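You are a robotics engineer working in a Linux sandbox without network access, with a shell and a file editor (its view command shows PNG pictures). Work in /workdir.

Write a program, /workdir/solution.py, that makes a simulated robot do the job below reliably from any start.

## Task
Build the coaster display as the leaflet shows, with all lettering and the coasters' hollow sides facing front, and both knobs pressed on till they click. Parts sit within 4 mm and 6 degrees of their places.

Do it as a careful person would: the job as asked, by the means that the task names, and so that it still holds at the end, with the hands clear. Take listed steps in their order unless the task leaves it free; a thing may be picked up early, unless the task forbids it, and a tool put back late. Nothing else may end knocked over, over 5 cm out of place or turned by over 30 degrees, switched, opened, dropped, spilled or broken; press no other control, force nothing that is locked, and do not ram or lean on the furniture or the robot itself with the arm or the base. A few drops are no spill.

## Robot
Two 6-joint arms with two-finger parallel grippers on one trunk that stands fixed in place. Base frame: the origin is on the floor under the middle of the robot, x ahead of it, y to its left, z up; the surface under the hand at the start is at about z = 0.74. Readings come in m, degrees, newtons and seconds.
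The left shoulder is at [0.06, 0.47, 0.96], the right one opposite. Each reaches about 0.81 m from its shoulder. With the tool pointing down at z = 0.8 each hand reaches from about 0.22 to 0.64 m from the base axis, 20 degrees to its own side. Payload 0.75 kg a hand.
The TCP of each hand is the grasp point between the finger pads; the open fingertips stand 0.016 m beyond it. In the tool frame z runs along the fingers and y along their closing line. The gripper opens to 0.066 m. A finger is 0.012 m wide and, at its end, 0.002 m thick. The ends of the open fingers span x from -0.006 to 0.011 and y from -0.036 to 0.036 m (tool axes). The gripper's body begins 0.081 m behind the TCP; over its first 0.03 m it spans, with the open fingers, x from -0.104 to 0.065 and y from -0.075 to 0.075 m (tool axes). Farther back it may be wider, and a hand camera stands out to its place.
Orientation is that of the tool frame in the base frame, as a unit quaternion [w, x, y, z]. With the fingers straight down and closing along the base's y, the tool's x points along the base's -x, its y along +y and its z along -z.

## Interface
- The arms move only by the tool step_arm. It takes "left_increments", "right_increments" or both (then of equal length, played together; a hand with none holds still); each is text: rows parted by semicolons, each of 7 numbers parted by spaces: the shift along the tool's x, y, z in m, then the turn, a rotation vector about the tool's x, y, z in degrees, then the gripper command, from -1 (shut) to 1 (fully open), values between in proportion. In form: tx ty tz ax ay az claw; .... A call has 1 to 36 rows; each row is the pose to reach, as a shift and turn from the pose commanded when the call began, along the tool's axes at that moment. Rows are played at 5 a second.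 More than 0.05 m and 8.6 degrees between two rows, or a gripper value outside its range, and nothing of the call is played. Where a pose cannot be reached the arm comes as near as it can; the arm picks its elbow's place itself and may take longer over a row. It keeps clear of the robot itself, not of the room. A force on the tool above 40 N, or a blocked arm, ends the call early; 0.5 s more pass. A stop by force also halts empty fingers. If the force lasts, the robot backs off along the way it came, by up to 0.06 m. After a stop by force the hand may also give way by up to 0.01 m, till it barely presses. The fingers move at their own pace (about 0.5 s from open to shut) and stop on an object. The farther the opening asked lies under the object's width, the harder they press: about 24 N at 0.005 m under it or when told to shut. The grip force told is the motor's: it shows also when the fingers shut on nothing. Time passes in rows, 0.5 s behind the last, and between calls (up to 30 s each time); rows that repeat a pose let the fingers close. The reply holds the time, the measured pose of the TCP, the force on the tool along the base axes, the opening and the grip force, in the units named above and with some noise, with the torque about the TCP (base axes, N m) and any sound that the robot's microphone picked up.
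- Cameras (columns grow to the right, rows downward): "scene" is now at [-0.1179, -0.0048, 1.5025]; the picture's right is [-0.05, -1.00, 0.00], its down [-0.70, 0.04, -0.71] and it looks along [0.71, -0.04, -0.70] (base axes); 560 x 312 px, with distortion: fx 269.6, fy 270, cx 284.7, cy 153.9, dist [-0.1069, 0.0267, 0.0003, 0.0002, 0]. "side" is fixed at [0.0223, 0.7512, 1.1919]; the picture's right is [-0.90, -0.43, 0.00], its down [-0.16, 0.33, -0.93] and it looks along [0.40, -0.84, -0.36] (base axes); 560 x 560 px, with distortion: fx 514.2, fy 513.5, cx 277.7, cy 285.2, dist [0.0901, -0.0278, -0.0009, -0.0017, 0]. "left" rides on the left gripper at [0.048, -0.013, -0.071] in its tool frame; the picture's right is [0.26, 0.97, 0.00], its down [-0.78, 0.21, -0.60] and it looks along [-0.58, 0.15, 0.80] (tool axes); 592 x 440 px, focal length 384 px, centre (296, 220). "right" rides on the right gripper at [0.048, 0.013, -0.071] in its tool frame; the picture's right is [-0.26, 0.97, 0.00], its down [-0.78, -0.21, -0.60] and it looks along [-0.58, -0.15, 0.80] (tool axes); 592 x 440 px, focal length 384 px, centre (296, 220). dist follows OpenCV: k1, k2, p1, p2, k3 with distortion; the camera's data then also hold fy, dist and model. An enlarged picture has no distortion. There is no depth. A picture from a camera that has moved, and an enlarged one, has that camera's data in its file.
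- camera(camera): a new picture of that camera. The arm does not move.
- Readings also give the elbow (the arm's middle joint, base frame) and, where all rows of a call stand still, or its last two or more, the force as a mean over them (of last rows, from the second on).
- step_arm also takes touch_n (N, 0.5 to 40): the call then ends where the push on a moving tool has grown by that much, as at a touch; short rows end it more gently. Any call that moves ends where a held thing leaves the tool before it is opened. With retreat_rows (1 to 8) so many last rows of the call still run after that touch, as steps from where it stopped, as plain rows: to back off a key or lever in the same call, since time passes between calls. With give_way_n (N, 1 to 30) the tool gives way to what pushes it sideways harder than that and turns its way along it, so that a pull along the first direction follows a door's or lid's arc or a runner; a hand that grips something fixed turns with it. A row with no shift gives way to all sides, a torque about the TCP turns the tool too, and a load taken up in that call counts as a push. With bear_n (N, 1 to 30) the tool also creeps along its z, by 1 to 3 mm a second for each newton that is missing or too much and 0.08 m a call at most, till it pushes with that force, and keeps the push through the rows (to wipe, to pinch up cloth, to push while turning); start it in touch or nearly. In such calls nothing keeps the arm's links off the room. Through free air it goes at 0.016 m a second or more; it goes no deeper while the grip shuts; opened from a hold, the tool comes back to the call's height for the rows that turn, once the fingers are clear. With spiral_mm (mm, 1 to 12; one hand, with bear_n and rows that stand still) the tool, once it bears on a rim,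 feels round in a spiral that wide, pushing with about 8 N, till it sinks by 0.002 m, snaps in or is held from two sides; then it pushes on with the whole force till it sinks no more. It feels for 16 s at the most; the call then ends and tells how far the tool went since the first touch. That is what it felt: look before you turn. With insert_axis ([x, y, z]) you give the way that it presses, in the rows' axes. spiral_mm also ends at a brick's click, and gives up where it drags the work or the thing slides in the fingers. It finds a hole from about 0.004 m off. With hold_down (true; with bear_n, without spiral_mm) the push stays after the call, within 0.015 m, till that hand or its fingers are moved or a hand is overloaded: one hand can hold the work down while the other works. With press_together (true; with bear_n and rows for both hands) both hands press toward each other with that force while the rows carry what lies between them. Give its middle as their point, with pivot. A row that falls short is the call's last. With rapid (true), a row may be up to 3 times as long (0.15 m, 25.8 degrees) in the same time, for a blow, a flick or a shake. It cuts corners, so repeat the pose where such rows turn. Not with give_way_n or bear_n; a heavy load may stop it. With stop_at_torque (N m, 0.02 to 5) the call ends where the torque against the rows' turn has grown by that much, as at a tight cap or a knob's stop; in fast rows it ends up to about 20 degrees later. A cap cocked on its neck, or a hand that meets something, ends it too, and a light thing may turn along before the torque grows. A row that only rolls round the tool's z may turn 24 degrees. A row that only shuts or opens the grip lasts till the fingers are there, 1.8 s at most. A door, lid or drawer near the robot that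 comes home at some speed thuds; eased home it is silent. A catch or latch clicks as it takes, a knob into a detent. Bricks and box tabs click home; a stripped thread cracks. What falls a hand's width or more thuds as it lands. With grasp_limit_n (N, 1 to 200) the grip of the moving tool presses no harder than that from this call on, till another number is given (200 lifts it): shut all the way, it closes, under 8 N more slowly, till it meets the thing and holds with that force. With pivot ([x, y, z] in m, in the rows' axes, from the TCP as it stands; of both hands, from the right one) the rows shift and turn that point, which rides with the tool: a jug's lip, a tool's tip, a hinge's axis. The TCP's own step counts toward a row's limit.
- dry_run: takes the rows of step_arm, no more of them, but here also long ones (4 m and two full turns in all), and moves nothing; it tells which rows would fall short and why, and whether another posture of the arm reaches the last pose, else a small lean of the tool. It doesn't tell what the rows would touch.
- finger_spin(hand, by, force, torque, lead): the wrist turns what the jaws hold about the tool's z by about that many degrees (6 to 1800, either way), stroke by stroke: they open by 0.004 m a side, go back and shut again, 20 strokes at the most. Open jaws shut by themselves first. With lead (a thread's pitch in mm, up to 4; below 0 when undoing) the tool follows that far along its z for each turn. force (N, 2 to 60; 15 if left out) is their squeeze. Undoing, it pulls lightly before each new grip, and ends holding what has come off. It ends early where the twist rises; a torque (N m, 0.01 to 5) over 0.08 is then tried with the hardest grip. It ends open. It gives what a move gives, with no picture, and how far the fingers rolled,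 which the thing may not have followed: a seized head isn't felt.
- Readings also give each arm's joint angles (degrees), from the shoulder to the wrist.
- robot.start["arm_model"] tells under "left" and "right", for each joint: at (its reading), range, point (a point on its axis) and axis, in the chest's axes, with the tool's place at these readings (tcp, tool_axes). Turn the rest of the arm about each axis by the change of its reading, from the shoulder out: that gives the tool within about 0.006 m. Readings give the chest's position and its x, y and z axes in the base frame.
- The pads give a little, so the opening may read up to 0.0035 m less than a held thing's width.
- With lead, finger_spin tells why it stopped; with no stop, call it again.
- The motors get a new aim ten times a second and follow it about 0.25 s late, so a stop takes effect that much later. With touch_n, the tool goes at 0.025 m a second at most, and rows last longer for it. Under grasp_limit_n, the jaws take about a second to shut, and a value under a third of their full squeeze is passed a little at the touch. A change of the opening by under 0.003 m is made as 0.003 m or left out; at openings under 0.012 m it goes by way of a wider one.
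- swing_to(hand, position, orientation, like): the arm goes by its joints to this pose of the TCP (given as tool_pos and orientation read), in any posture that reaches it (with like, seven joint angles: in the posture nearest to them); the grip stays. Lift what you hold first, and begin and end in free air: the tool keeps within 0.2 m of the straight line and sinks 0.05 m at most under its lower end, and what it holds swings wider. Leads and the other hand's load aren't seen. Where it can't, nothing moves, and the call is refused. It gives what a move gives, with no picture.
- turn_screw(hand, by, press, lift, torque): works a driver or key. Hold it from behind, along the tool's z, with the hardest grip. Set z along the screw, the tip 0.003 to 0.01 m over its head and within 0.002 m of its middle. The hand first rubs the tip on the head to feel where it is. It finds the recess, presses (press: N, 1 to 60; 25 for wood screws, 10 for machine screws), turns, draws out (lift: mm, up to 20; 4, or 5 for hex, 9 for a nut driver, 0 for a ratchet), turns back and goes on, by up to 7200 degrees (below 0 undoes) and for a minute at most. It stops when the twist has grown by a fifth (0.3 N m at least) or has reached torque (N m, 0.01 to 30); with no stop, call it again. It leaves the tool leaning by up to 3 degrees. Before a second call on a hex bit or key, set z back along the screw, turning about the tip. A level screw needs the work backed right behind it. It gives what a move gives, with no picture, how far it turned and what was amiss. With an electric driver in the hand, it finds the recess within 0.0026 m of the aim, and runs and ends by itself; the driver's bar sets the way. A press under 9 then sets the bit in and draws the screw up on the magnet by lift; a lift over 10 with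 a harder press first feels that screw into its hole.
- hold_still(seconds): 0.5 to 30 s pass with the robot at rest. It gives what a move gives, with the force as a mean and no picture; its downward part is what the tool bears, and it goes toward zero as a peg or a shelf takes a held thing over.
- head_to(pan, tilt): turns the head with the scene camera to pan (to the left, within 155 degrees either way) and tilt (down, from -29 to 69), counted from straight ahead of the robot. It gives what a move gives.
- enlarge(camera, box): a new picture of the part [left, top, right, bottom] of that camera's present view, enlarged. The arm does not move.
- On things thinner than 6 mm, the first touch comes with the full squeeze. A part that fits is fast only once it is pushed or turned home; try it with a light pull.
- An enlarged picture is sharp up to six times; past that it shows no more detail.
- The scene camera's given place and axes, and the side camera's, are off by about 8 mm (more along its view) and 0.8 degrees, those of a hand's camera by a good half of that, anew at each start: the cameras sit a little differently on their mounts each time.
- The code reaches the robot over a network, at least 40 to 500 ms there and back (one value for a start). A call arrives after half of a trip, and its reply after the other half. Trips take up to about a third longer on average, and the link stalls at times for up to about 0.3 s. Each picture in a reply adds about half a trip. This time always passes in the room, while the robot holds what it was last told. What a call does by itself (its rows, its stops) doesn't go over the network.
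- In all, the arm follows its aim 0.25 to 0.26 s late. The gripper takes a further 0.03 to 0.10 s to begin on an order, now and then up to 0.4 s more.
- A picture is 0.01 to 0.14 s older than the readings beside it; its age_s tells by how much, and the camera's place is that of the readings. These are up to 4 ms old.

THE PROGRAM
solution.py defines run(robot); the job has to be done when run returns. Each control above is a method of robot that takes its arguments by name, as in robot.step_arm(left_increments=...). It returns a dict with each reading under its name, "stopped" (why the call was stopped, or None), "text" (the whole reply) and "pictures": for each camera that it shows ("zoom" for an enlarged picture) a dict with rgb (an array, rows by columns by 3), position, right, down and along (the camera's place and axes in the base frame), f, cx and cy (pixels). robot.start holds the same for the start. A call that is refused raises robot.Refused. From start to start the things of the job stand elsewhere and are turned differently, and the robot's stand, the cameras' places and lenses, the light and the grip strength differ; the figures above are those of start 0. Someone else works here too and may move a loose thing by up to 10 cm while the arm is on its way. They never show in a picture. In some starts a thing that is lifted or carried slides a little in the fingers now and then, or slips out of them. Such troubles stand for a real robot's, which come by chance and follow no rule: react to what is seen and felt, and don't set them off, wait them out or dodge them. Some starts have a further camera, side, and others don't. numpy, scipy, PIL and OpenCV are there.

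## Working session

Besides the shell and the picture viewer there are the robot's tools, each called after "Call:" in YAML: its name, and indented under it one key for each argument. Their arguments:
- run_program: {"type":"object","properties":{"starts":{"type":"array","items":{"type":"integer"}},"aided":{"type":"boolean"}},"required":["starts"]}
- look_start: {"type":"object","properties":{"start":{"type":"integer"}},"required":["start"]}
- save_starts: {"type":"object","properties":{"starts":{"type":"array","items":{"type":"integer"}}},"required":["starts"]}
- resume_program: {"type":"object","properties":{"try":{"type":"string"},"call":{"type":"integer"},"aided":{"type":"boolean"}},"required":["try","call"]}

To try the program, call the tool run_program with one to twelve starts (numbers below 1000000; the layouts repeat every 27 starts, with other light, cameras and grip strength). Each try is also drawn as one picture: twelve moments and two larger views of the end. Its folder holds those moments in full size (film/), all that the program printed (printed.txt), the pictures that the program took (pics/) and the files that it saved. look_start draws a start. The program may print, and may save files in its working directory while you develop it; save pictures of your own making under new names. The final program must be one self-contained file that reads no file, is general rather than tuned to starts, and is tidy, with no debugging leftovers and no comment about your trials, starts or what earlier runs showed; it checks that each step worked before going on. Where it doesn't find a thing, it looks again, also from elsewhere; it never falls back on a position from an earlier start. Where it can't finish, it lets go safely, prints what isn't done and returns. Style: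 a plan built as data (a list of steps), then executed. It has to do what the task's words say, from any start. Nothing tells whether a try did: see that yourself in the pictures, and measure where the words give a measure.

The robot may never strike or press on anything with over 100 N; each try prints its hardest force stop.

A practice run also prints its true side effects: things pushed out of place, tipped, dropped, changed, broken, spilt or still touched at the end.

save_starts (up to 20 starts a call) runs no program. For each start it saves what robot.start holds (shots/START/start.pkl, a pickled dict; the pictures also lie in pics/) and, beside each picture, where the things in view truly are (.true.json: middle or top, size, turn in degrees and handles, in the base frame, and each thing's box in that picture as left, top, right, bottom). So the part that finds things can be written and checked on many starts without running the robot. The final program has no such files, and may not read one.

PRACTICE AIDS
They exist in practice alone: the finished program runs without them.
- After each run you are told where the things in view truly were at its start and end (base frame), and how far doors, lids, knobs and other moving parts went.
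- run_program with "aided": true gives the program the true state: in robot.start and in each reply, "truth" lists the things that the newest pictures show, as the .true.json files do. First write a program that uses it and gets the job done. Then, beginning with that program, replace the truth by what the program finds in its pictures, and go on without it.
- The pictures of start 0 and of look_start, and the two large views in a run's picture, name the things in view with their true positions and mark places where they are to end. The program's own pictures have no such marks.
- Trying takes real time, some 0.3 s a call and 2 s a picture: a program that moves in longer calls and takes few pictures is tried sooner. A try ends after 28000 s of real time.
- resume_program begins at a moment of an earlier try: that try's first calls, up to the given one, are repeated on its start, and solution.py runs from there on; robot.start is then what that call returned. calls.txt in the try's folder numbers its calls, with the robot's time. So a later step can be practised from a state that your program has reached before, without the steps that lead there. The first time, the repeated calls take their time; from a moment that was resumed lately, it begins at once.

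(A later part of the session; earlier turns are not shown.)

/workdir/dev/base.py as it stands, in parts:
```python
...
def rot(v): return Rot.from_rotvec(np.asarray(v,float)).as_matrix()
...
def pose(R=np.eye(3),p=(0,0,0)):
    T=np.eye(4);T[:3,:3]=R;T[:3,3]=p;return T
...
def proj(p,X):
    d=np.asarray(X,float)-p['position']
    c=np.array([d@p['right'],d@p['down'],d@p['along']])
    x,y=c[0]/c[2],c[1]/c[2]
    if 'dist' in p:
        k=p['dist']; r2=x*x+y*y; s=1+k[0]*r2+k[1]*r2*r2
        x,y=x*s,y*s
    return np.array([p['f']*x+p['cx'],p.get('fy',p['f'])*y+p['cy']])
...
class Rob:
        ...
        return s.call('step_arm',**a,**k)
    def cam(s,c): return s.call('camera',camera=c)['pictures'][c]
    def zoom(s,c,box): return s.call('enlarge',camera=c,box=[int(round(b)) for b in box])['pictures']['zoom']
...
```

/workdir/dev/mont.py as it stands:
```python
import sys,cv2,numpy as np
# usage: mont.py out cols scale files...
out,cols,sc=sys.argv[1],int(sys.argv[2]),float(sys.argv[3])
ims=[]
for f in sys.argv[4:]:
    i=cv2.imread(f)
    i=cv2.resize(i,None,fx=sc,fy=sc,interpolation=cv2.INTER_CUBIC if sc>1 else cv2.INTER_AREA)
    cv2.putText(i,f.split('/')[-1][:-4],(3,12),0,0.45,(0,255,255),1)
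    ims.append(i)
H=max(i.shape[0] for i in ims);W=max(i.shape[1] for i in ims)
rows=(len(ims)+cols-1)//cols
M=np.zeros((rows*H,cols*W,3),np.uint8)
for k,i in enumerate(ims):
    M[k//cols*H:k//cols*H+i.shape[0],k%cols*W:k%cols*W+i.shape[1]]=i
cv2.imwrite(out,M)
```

Call:
run_program:
  starts: [2]
  aided: true

```text
start 2: the program ran to its end; ended at 246 s after 211 calls; force stops 0; side effects: none; picture: runs/005_start2/film.png
truly, at the start (base frame, m): terrazzo display plinth middle [0.501, 0.001, 0.777], turned -89.0 degrees; slotted oak riser middle [0.376, -0.001, 0.771], turned -89.0 degrees; purple display coaster middle [0.394, -0.321, 0.8], turned -89.0 degrees; blue display coaster middle [0.556, -0.302, 0.8], turned -89.0 degrees; green display coaster middle [0.286, -0.323, 0.8], turned -89.0 degrees; yellow display coaster middle [0.448, -0.304, 0.8], turned -89.0 degrees; orange display coaster middle [0.34, -0.306, 0.8], turned -89.0 degrees; red display coaster middle [0.502, -0.319, 0.8], turned -89.0 degrees; sign post middle [0.525, 0.342, 0.852], turned -89.0 degrees; sign post middle [0.526, 0.272, 0.852], turned -89.0 degrees; header sign middle [0.296, -0.002, 0.769], turned -89.0 degrees; black price tile middle [0.346, 0.303, 0.774], turned -89.0 degrees; white price tile middle [0.286, 0.302, 0.774], turned -89.0 degrees; post knob middle [0.435, 0.34, 0.762], turned -89.0 degrees; post knob middle [0.418, 0.241, 0.762], turned -166.0 degrees; coaster display work board middle [0.416, 0.0, 0.753], turned -89.0 degrees
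truly, at the end (base frame, m): terrazzo display plinth middle [0.501, 0.001, 0.777], turned -89.0 degrees; slotted oak riser middle [0.376, -0.001, 0.771], turned -89.0 degrees; purple display coaster middle [0.394, -0.321, 0.8], turned -89.0 degrees; blue display coaster middle [0.556, -0.302, 0.8], turned -89.0 degrees; green display coaster middle [0.286, -0.323, 0.8], turned -89.0 degrees; yellow display coaster middle [0.448, -0.304, 0.8], turned -89.0 degrees; orange display coaster middle [0.34, -0.306, 0.8], turned -89.0 degrees; red display coaster middle [0.502, -0.319, 0.8], turned -89.0 degrees; sign post middle [0.525, 0.342, 0.852], turned -89.0 degrees; sign post middle [0.526, 0.272, 0.852], turned -89.0 degrees; header sign middle [0.296, -0.002, 0.769], turned -89.0 degrees; black price tile middle [0.346, 0.303, 0.774], turned -89.0 degrees; white price tile middle [0.286, 0.302, 0.774], turned -89.0 degrees; post knob middle [0.435, 0.34, 0.762], turned -89.0 degrees; post knob middle [0.418, 0.241, 0.762], turned -166.0 degrees
] open 0.0331 0.0
[ 67.8069  41.7281   0.      60.8582 -44.3756  83.7715 -13.7208] [67.6, 42.7, 0.0, 60.3, -43.9, 84.0, -14.2]
12 right t=193.1 pos [ 0.5266 -0.2264  0.9836] err mm [-3.8  0.9 -4.9] deg [-0.39  0.53  0.47] F [1.0, 0.4, 1.6] open 0.0659 0.0
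[ 14.9059  15.2494   0.      98.0485  56.6501  42.8205 158.3258] [15.1, 15.3, 0.0, 98.7, 56.7, 42.9, 157.9]
13 right t=199.9 pos [ 0.4511 -0.0871  0.9469] err mm [  1.2  -1.6 -19.8] deg [-2.03  1.71 -0.41] F [4.7, 6.3, 0.3] open 0.0 26.4
[ 55.627   39.6943   0.      53.3056 -31.6053  87.2992 -51.5388] [55.4, 42.2, 0.0, 52.5, -31.4, 88.1, -51.9]
14 right t=205.0 pos [ 0.3539 -0.0755  0.9086] err mm [-0.5 -1.5 -6.1] deg [-0.64  0.75 -0.04] F [0.8, 0.7, 0.7] open 0.0331 0.2
[ 73.1319  36.0093   0.      82.9032 -57.6846  80.7142   4.5826] [73.0, 36.5, 0.0, 83.1, -57.2, 80.6, 4.3]
15 right t=210.4 pos [ 0.3567 -0.1978  1.0043] err mm [-2.  -0.5 -2.5] deg [-0.48  0.41  0.33] F [-0.6, 0.9, 1.0] open 0.0659 0.0
[ 39.1453  -1.8072   0.     104.4968   7.6303  59.6332 -10.4356] [39.3, -1.6, 0.0, 104.7, 7.5, 60.0, -10.5]
16 right t=214.9 pos [ 0.3893 -0.0934  0.9862] err mm [-0.2 -3.  -4.3] deg [-0.74  0.63 -0.31] F [0.7, 0.1, 2.5] open 0.0 25.1
[44.4912 17.8734  0.     81.5438 12.7657 64.4082 64.1005] [44.3, 18.1, 0.0, 81.8, 12.7, 64.8, 64.2]
17 right t=219.6 pos [ 0.4164 -0.1422  1.0225] err mm [ 1.2 -1.3 -6.9] deg [-0.51  0.68 -0.19] F [1.3, 1.2, 2.1] open 0.0331 0.1
[ 48.1981  21.446    0.      67.4189 -13.1634  86.2116 -27.5261] [47.9, 22.1, 0.0, 67.6, -13.0, 86.2, -27.7]
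18 right t=224.1 pos [ 0.3443 -0.189   1.0157] err mm [-2.   0.4 -4.4] deg [-0.22  0.55  0.41] F [-0.5, 1.7, 2.1] open 0.0659 0.0
[ 24.9682  -8.5358   0.     124.0082  64.0144  47.9779  28.6928] [25.1, -8.1, 0.0, 124.4, 64.2, 48.2, 28.2]
19 right t=229.9 pos [ 0.3282 -0.0573  0.9109] err mm [ 0.6 -1.4 -5.6] deg [-0.65  0.5   0.04] F [0.6, 0.1, 1.2] open 0.0 25.5
[ 72.9285  38.2714   0.      71.1581 -42.2284  87.5146  33.4235] [72.7, 38.8, 0.0, 71.3, -42.0, 87.4, 33.1]
20 right t=235.0 pos [ 0.3007 -0.012   1.0224] err mm [ -1.7   2.4 -17.3] deg [-2.04  0.89  0.54] F [2.3, 6.4, 1.9] open 0.0331 0.0
[ 67.1719  21.2765   0.      66.869  -13.8436  77.389  110.5621] [67.4, 23.1, 0.0, 66.9, -13.7, 77.6, 110.2]
21 right t=241.4 pos [ 0.3537 -0.0506  1.0029] err mm [ 1. -2. -5.] deg [-0.5   0.6  -0.11] F [0.8, 0.7, 1.1] open 0.0659 0.1
[  69.9138   12.0207    0.      101.3693  -63.4985   46.6542 -124.4069] [69.6, 12.3, 0.0, 101.6, -63.1, 46.3, -124.8]
```

```bash
cd /workdir; ls runs/005_start2; head -60 runs/005_start2/printed.txt; python3 dev/mont.py dev/a.png 4 0.8 $(ls runs/005_start2/pics/*_left.png | sed -n 2,13p); ls runs/005_start2/pics/*zoom.png | tail -10;  python3 dev/mont.py dev/b.png 3 1.15 $(ls runs/005_start2/pics/*_zoom.png | tail -9)
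```

```text
calls.txt
film
film.png
log.pkl
pics
printed.txt
solution.py
0 left t=10.1 pos [0.506  0.1415 1.0118] err mm [ 1.1  2.3 -6.3] deg [ 0.47  0.45 -0.04] F [1.4, -0.4, 1.7] open 0.0659 0.1
[ 22.4883  20.3202   0.      86.4543  57.9056  53.1125 108.2514] [22.2, 20.9, 0.0, 86.5, 57.7, 53.3, 108.1]
1 left t=15.8 pos [ 0.4184 -0.0028  0.8948] err mm [ 0.4  1.3 -6.3] deg [0.75 0.78 0.38] F [0.5, -1.0, 1.7] open 0.0 26.0
[ 62.0197  41.607    0.      62.8746 -31.9522  62.2959 154.5059] [61.8, 42.5, 0.0, 62.1, -31.4, 63.1, 154.0]
2 left t=21.6 pos [0.4465 0.1926 0.9973] err mm [ -0.1  -1.3 -11.7] deg [ 0.77  1.22 -0.11] F [4.4, -1.8, 0.4] open 0.0331 0.1
[22.8814 24.5553  0.     70.9786 31.3531 89.2395  0.8101] [23.1, 25.9, 0.0, 71.1, 31.2, 89.1, 0.9]
3 left t=26.6 pos [0.3803 0.103  1.0346] err mm [  2.    1.2 -11.2] deg [1.09 0.85 0.1 ] F [3.2, -1.5, 0.2] open 0.0659 0.0
[ 49.3954  -0.8759   0.     104.973   -1.1194  31.1665 146.3341] [49.1, 0.3, 0.0, 105.2, -1.1, 31.2, 146.1]
4 left t=31.3 pos [0.3203 0.0736 0.9278] err mm [ 1.   2.6 -4.1] deg [0.46 0.4  0.29] F [0.8, -0.9, 1.9] open 0.0 25.4
[ 60.5605   9.8323   0.     108.8523 -16.5536  31.3682  79.3035] [60.2, 10.1, 0.0, 109.1, -16.1, 31.4, 78.8]
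5 left t=36.6 pos [0.3489 0.2451 1.0096] err mm [-1.4 -0.8 -4.1] deg [ 0.38  0.47 -0.04] F [0.1, 0.6, 2.2] open 0.0331 0.1
[ 10.6616  -6.552    0.     126.1651  67.4606  64.369    8.9492] [11.0, -6.3, 0.0, 126.5, 67.3, 64.0, 8.9]
6 left t=42.2 pos [0.3962 0.0341 0.954 ] err mm [  1.    0.6 -21.6] deg [1.76 1.65 0.13] F [4.8, -7.5, 0.2] open 0.0659 0.1
[51.0431 35.9313  0.     53.0386  3.9631 83.5524 48.6821] [50.9, 38.3, 0.0, 52.8, 4.2, 83.8, 48.6]
7 left t=47.3 pos [0.4508 0.2001 0.9956] err mm [ -0.5  -1.3 -14.3] deg [0.89 1.47 0.16] F [4.4, -3.0, 0.6] open 0.0 25.8
[ 33.9801  18.1232   0.      75.3925   1.168   79.229  -42.8415] [34.2, 19.6, 0.0, 75.8, 1.1, 79.0, -42.5]
8 left t=52.2 pos [0.4686 0.1019 0.9129] err mm [ -0.1   2.2 -10.9] deg [ 1.1   0.95 -0.01] F [2.1, -3.6, 0.8] open 0.0331 0.0
[ 54.5818  43.407    0.      56.6206 -36.5696  83.6972 -60.6524] [54.4, 44.5, 0.0, 56.7, -36.5, 83.8, -61.0]
9 left t=59.1 pos [0.5379 0.2329 1.0127] err mm [-1.4 -1.1 -6.8] deg [ 0.33  0.87 -0.46] F [1.5, 0.5, 0.7] open 0.0659 0.0
[  9.3484  20.4166   0.      87.6412  62.0544  61.3534 120.8867] [9.5, 21.1, 0.0, 87.7, 61.8, 61.6, 120.9]
10 left t=64.2 pos [0.3095 0.0503 0.9921] err mm [  1.   -0.  -10.7] deg [1.14 0.69 0.03] F [1.6, -3.8, 1.7] open 0.0 25.7
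[ 69.7627  29.1381   0.      63.0766 -26.1465  93.1988  26.6495] [69.5, 30.4, 0.0, 63.1, -25.9, 93.2, 26.5]
11 left t=69.2 pos [0.3229 0.2371 1.0099] err mm [-0.3 -0.  -3.1] deg [ 0.39  0.57 -0.01] F [-0.6, -1.2, 1.8] open 0.0331 0.0
[ 61.6136 -20.1358   0.     136.253  -64.5416  42.0199 -17.4185] [61.5, -19.7, 0.0, 136.3, -64.1, 41.9, -17.8]
12 left t=74.7 pos [0.3057 0.1814 1.0154] err mm [-2.3 -1.2 -2.6] deg [ 0.49  0.6  -0.61] F [-0.1, -0.5, 2.1] open 0.0659 0.0
[ 40.1486 -18.9426   0.     131.1775  40.7298  27.257   61.2917] [40.4, -18.6, 0.0, 131.1, 40.6, 27.8, 61.3]
13 left t=80.7 pos [0.4404 0.0769 0.9577] err mm [ 1.   2.3 -6. ] deg [0.62 0.35 0.24] F [0.2, -1.1, 2.2] open 0.0 25.5
[ 57.1642  19.9458   0.      94.7018 -53.8613  40.2531 -99.4715] [56.9, 20.4, 0.0, 95.0, -54.2, 40.1, -99.3]
14 left t=86.0 pos [0.3947 0.0945 0.9798] err mm [ -1.7  -1.7 -13.2] deg [ 1.39  1.06 -0.52] F [3.2, -5.0, 0.8] open 0.0331 0.1
[48.9508 27.267   0.     64.0551 -2.358  85.0717 12.7713] [49.2, 28.9, 0.0, 63.8, -2.4, 85.5, 12.5]
15 left t=90.3 pos [0.4241 0.0845 0.9548] err mm [  0.6   1.7 -17.1] deg [ 2.06  1.34 -0.14] F [4.2, -5.8, 1.0] open 0.0659 0.0
[ 59.1292  37.3675   0.      57.5903 -34.5243  88.5993 -36.5767] [58.9, 39.2, 0.0, 57.6, -34.5, 88.8, -37.2]
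16 left t=95.8 pos [0.3438 0.0721 0.9515] err mm [ 0.2  2.3 -4.9] deg [ 0.44  0.67 -0.1 ] F [0.8, -0.5, 1.2] open 0.0 23.7
[ 59.7804  21.1832   0.      82.1876 -13.6563  67.5464  63.6975] [59.5, 21.6, 0.0, 82.5, -13.2, 67.6, 63.1]
17 left t=101.6 pos [0.5056 0.1814 1.0288] err mm [-1.3 -3.1 -9.8] deg [ 0.56  0.78 -0.21] F [2.4, -2.8, 2.1] open 0.0331 0.0
[ 35.0864  26.5891   0.      57.5394  -6.7185  83.1476 -86.3401] [35.4, 27.4, 0.0, 58.0, -6.7, 82.9, -86.2]
18 left t=107.2 pos [0.4123 0.0551 0.9894] err mm [ 1.8  1.3 -5.4] deg [0.73 0.51 0.65] F [0.7, -0.2, 2.0] open 0.0659 0.1
[45.2501 19.2463  0.     81.7366 16.3016 51.7748 97.1196] [45.2, 19.9, 0.0, 81.5, 15.8, 52.0, 97.9]
19 left t=112.9 pos [0.4208 0.036  0.9812] err mm [  1.5   1.  -10.9] deg [ 0.93  0.99 -0.  ] F [1.8, -2.8, 1.7] open 0.0 25.6
[ 65.277   39.4296   0.      55.1335 -46.5657  84.044  -67.6941] [65.0, 40.4, 0.0, 55.2, -46.2, 84.0, -68.1]
20 left t=118.3 pos [0.3426 0.1177 0.9014] err mm [ 0.   2.9 -4.4] deg [0.59 0.35 0.18] F [-0.5, -1.4, 0.9] open 0.0331 0.1
[ 72.3845  19.8689   0.     114.9079 -77.128   56.092   28.2957] [72.2, 20.2, 0.0, 115.2, -76.9, 56.1, 28.1]
21 left t=123.5 pos [0.3623 0.0369 0.9699] err mm [ -2.9  -0.1 -10.1] deg [ 0.94  0.74 -0.19] F [-1.1, 2.6, 0.6] open 0.0659 0.0
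[ 67.855   43.9415   0.      45.7065 -37.3779 100.332  -10.7957] [68.0, 44.5, 0.0, 46.6, -37.0, 100.1, -10.6]
0 right t=133.6 pos [ 0.4384 -0.1029  0.9081] err mm [ -0.6  -2.1 -11.6] deg [-1.   0.9 -0.4] F [2.8, 1.6, 1.2] open 0.0659 0.0
[43.2351 36.8774  0.     61.7126  2.7319 80.0525 22.4464] [43.1, 38.0, 0.0, 62.0, 2.6, 80.1, 22.7]
1 right t=138.4 pos [ 0.3677 -0.1497  1.0324] err mm [  1.7   0.3 -12.2] deg [-1.21  1.32 -0.02] F [3.8, 4.1, 1.0] open 0.0 23.7
[ 57.2034  14.5261   0.      77.2507 -24.815   87.7918 -15.8383] [56.9, 16.0, 0.0, 77.4, -24.4, 87.8, -16.2]
2 right t=142.9 pos [ 0.4781 -0.1838  0.9363] err mm [-2.7 -2.  -4.4] deg [-0.72  0.8  -0.04] F [0.7, 0.3, 1.8] open 0.0331 0.0
[ 34.3618  18.5082   0.      90.8968   0.1434  48.446  -75.8526] [34.4, 18.7, 0.0, 91.2, 0.0, 48.9, -75.7]
3 right t=147.8 pos [ 0.3515 -0.0971  1.0104] err mm [-0.4 -0.5 -6.3] deg [-0.69  0.95  0.16] F [0.7, -0.4, 1.6] open 0.0659 0.0
[ 71.972   24.0226   0.      80.9799 -54.1766  87.1996 -41.0726] [71.8, 24.4, 0.0, 81.3, -53.6, 87.0, -41.5]
4 right t=152.5 pos [0.3747 0.0112 1.0045] err mm [-3.5  0.5 -7.4] deg [-0.44  0.76  0.24] F [0.0, 1.0, 2.0] open 0.0 22.7
[  70.1812   27.2509    0.       74.8302  -52.1402   59.7098 -131.8101] [70.4, 27.6, 0.0, 75.3, -51.6, 59.5, -131.9]
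5 right t=157.9 pos [ 0.4337 -0.2107  1.0053] err mm [-0.9  0.  -4.7] deg [-0.49  0.81  0.14] F [-1.9, -0.3, 0.8] open 0.0331 0.2
[17.5522 18.77    0.     84.1286 42.5176 83.2878  9.0052] [17.7, 19.3, 0.0, 84.3, 42.3, 83.5, 9.2]
6 right t=162.2 pos [ 0.4056 -0.0877  0.9563] err mm [-0.5 -0.5 -9.1] deg [-0.92  0.93 -0.06] F [1.7, 2.0, 2.0] open 0.0659 0.1
[45.409  27.9182  0.     68.6958  6.5838 76.3931 44.6922] [45.4, 29.0, 0.0, 68.6, 6.6, 76.7, 44.7]
7 right t=167.2 pos [ 0.4034 -0.1422  0.9456] err mm [-0.  -1.8 -3.8] deg [-0.42  0.71 -0.04] F [0.2, 0.8, 1.1] open 0.0 25.6
[ 54.1589  16.837    0.      93.6374 -29.7672  59.3138 -14.8334] [53.9, 17.3, 0.0, 93.6, -29.3, 59.5, -15.4]
runs/005_start2/pics/041_zoom.png
runs/005_start2/pics/061_zoom.png
runs/005_start2/pics/082_zoom.png
runs/005_start2/pics/102_zoom.png
runs/005_start2/pics/123_zoom.png
runs/005_start2/pics/156_zoom.png
runs/005_start2/pics/175_zoom.png
runs/005_start2/pics/193_zoom.png
runs/005_start2/pics/212_zoom.png
runs/005_start2/pics/231_zoom.png
```

View /workdir/dev/a.png

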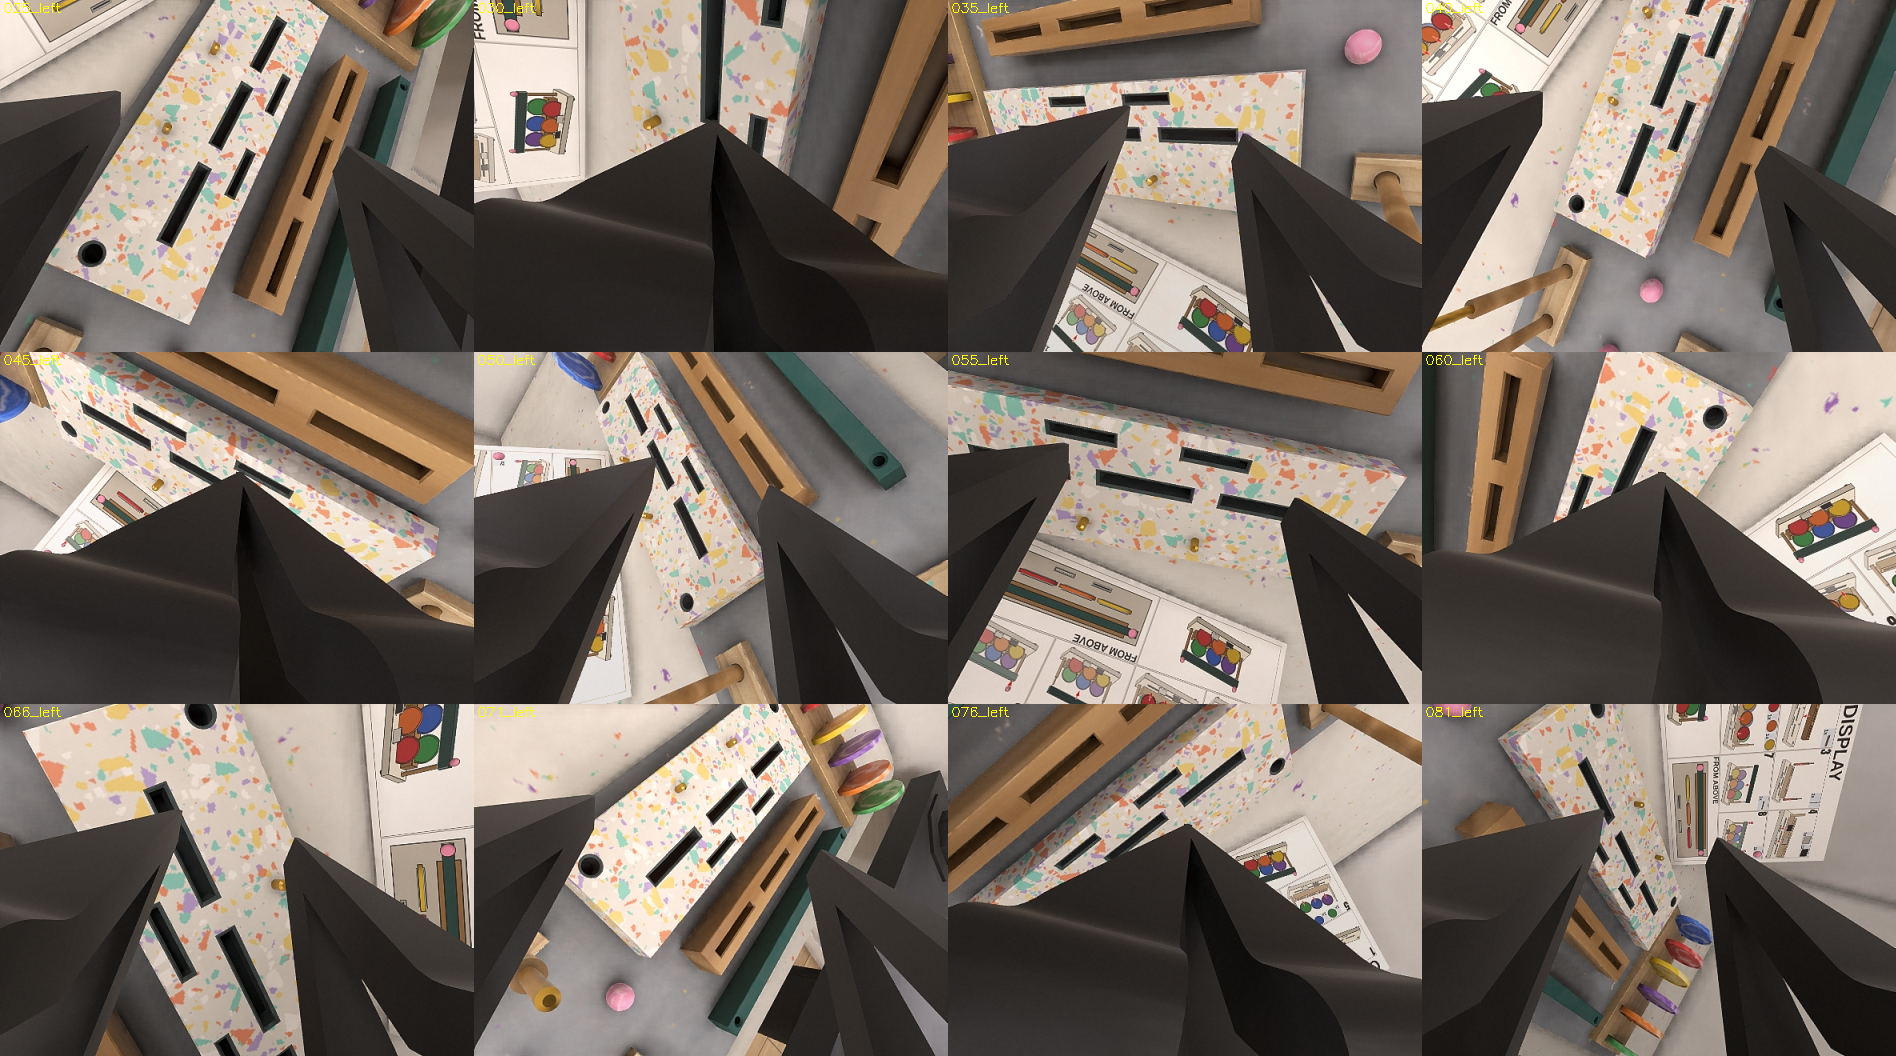

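View /workdir/dev/b.png

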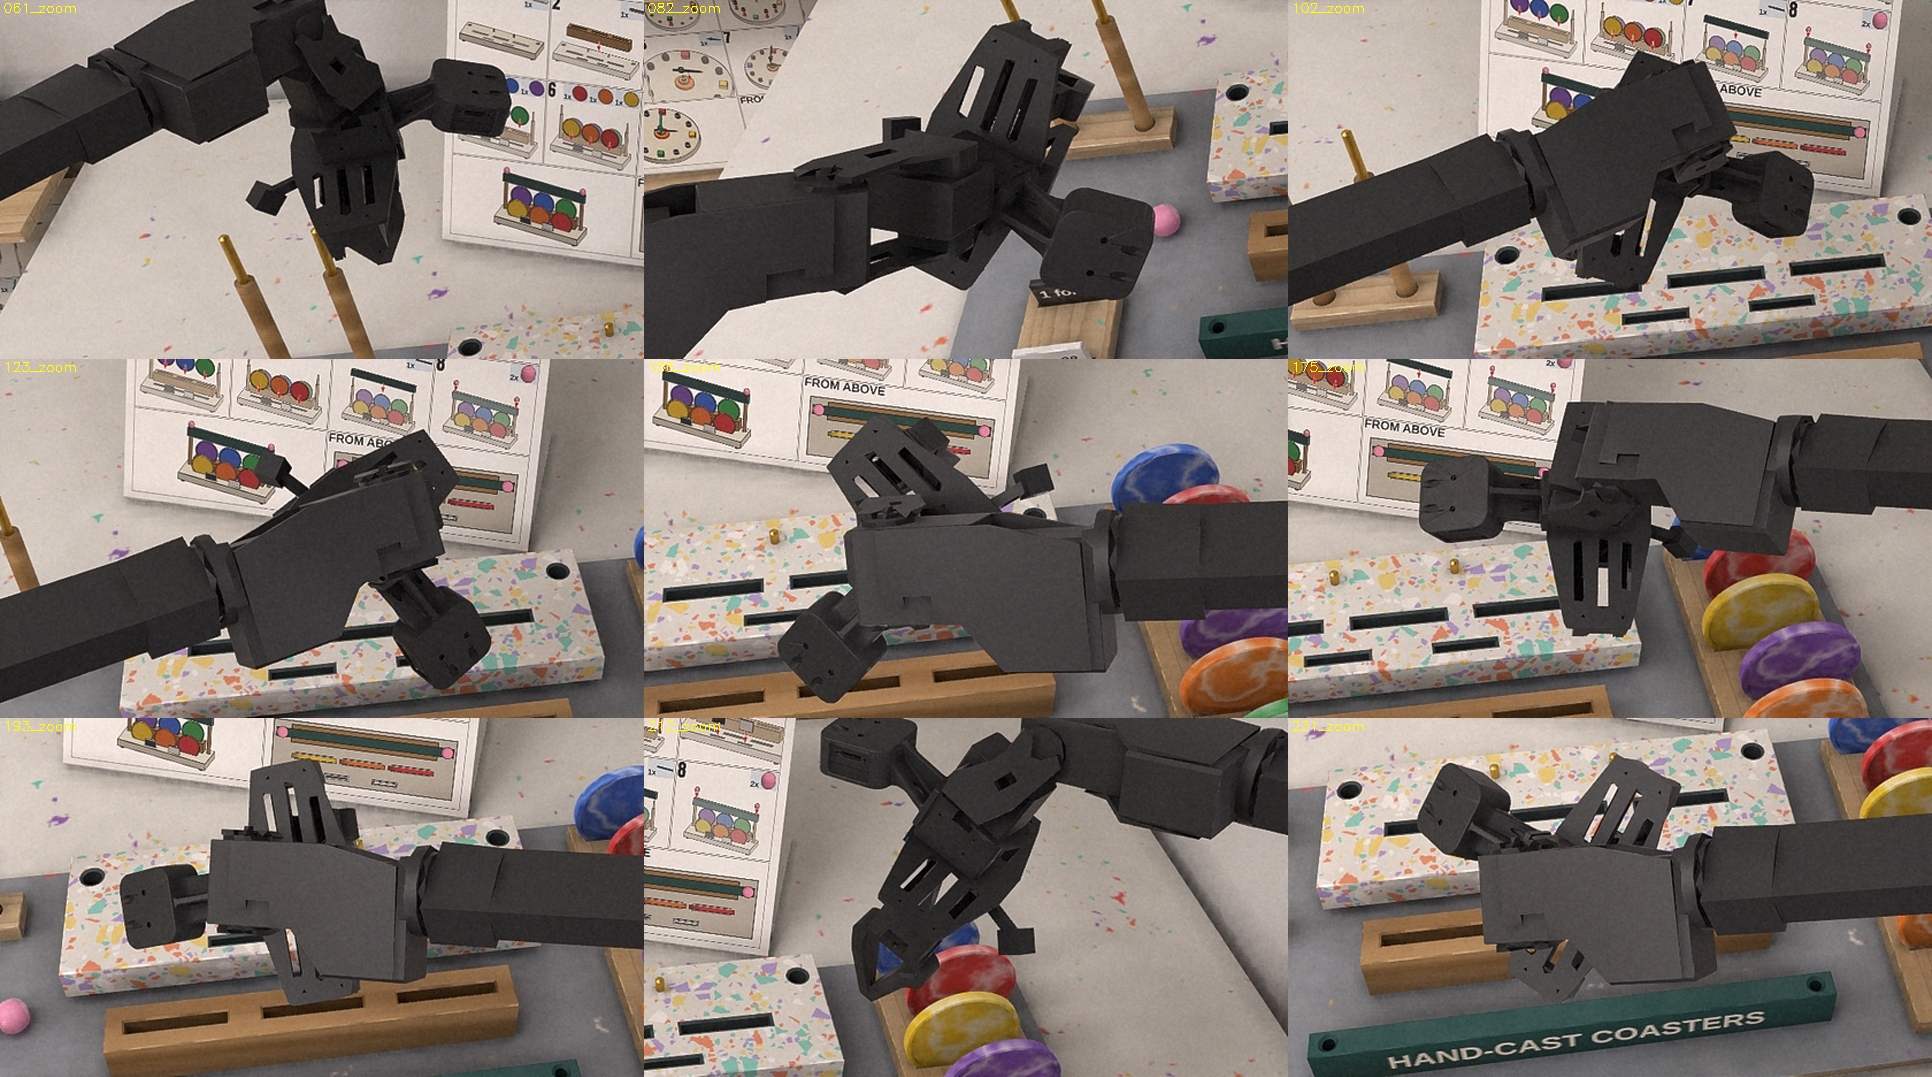

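```bash
cd /workdir; ls runs/005_start2/pics/*zoom.png | head -17 | xargs -n1 basename | tr '\n' ' '; python3 dev/mont.py dev/a.png 3 1.2 $(ls runs/005_start2/pics/*_zoom.png | head -9);  python3 dev/mont.py dev/b.png 3 1.2 $(ls runs/005_start2/pics/*_zoom.png | sed -n 10,17p); python3 dev/mont.py dev/c.png 3 1.1 $(ls runs/005_start2/pics/*_right.png | sed -n 2,10p)
```

```text
004_zoom.png 005_zoom.png 006_zoom.png 007_zoom.png 008_zoom.png 009_zoom.png 010_zoom.png 011_zoom.png 012_zoom.png 013_zoom.png 014_zoom.png 015_zoom.png 016_zoom.png 017_zoom.png 018_zoom.png 019_zoom.png 020_zoom.png 
```

View /workdir/dev/a.png

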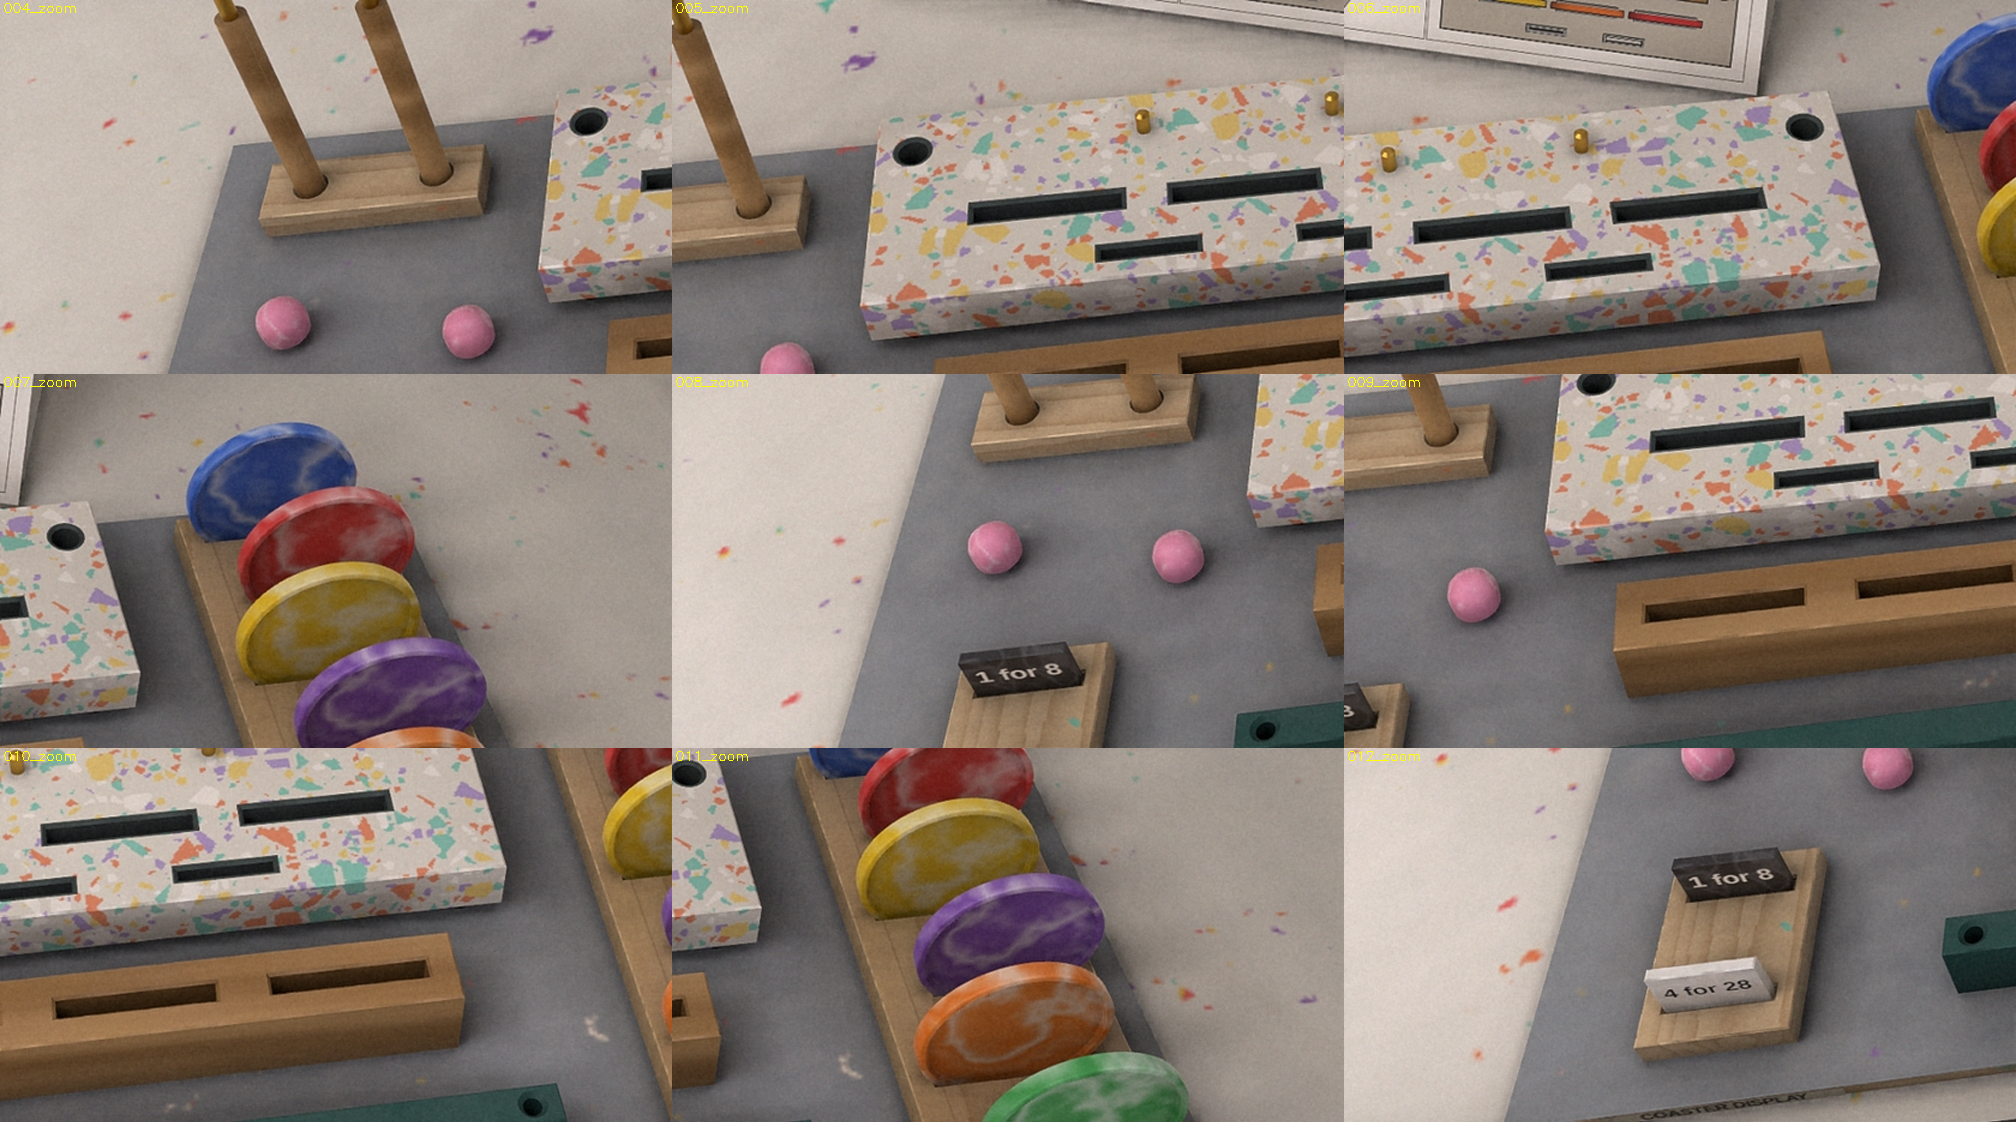

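View /workdir/dev/b.png

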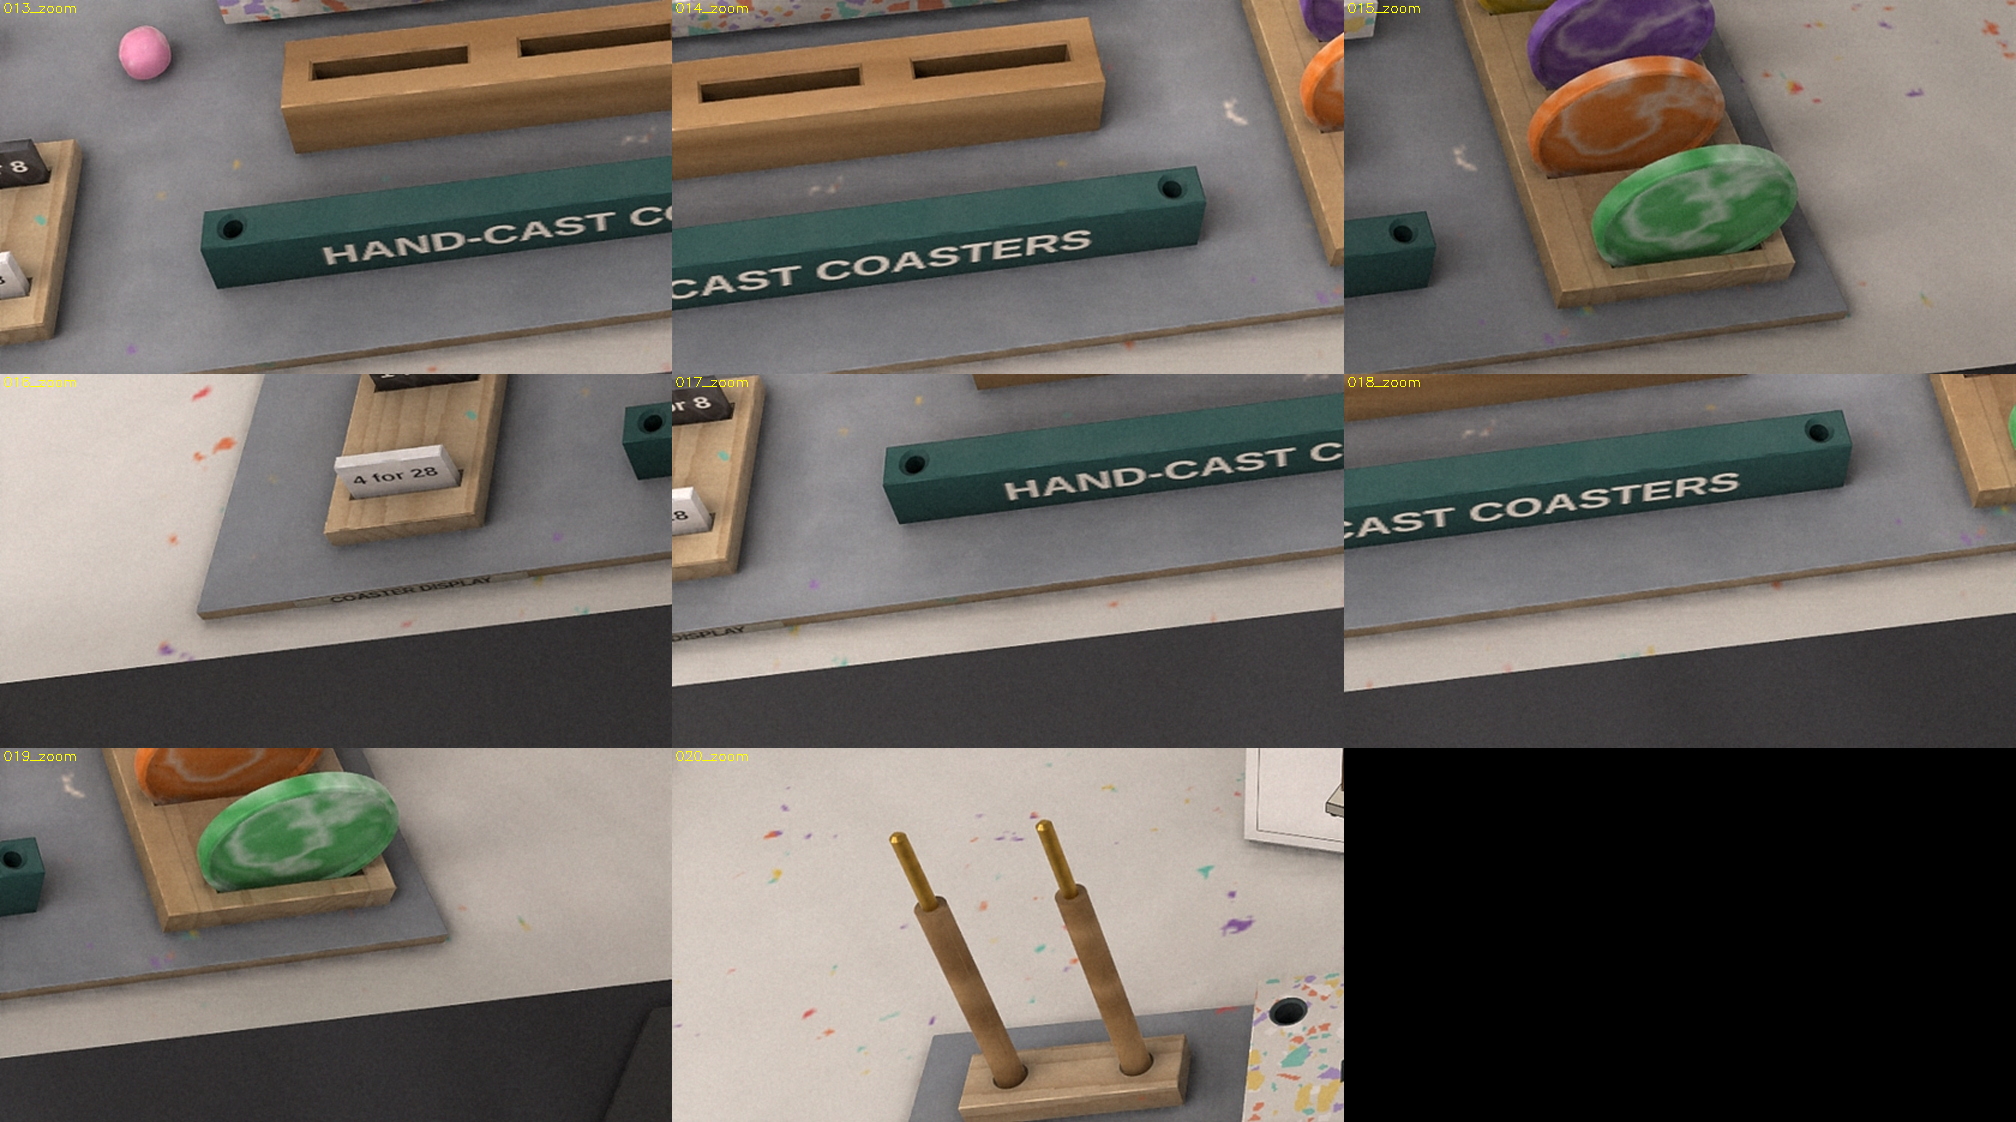

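```bash
cd /workdir; cat > dev/rect.py <<'E'
import sys; sys.path.insert(0,'dev')
from base import *
L=pickle.load(open('runs/005_start2/log.pkl','rb'))
Z=[l[2]['pictures']['zoom'] for l in L if l[0]=='enlarge'][:17]
B=pose(rot([0,0,np.radians(1.0)]),[0.416,0,0.749])
def rect(z,x0,x1,y0,y1,s=0.0005):
    xs=np.arange(x1,x0,-s);ys=np.arange(y1,y0,-s)
    X=np.stack([*np.meshgrid(xs,ys,indexing='ij'),np.full((len(xs),len(ys)),z)],-1)@B[:3,:3].T+B[:3,3]
    out=np.zeros(X.shape,np.uint8)
    for p in Z:
        d=X-p['position']; w=d@p['along']; u=p['f']*(d@p['right'])/w+p['cx']; v=p['f']*(d@p['down'])/w+p['cy']
        m=(u>1)&(u<558)&(v>1)&(v<310)
        out[m]=cv2.remap(p['rgb'],u.astype('f4'),v.astype('f4'),cv2.INTER_CUBIC)[m]
    out=out[...,::-1].copy()
    for x in np.arange(np.ceil(x0/.05)*.05,x1,.05):
        r=int(round((x1-x)/s)); cv2.line(out,(0,r),(out.shape[1],r),(0,255,255),1); cv2.putText(out,'%d'%round(x*1000),(0,r-2),0,.4,(0,255,255))
    for y in np.arange(np.ceil(y0/.05)*.05,y1,.05):
        c=int(round((y1-y)/s)); cv2.line(out,(c,0),(c,out.shape[0]),(0,255,255),1); cv2.putText(out,'%d'%round(y*1000),(c+2,10),0,.4,(0,255,255))
    return out
cv2.imwrite('dev/a.png',np.vstack([rect(0.018,-.19,.19,-.42,.42),rect(0.042,-.15,.17,-.42,.42)]))
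E
python3 dev/rect.py
```

```text
(no output)
```

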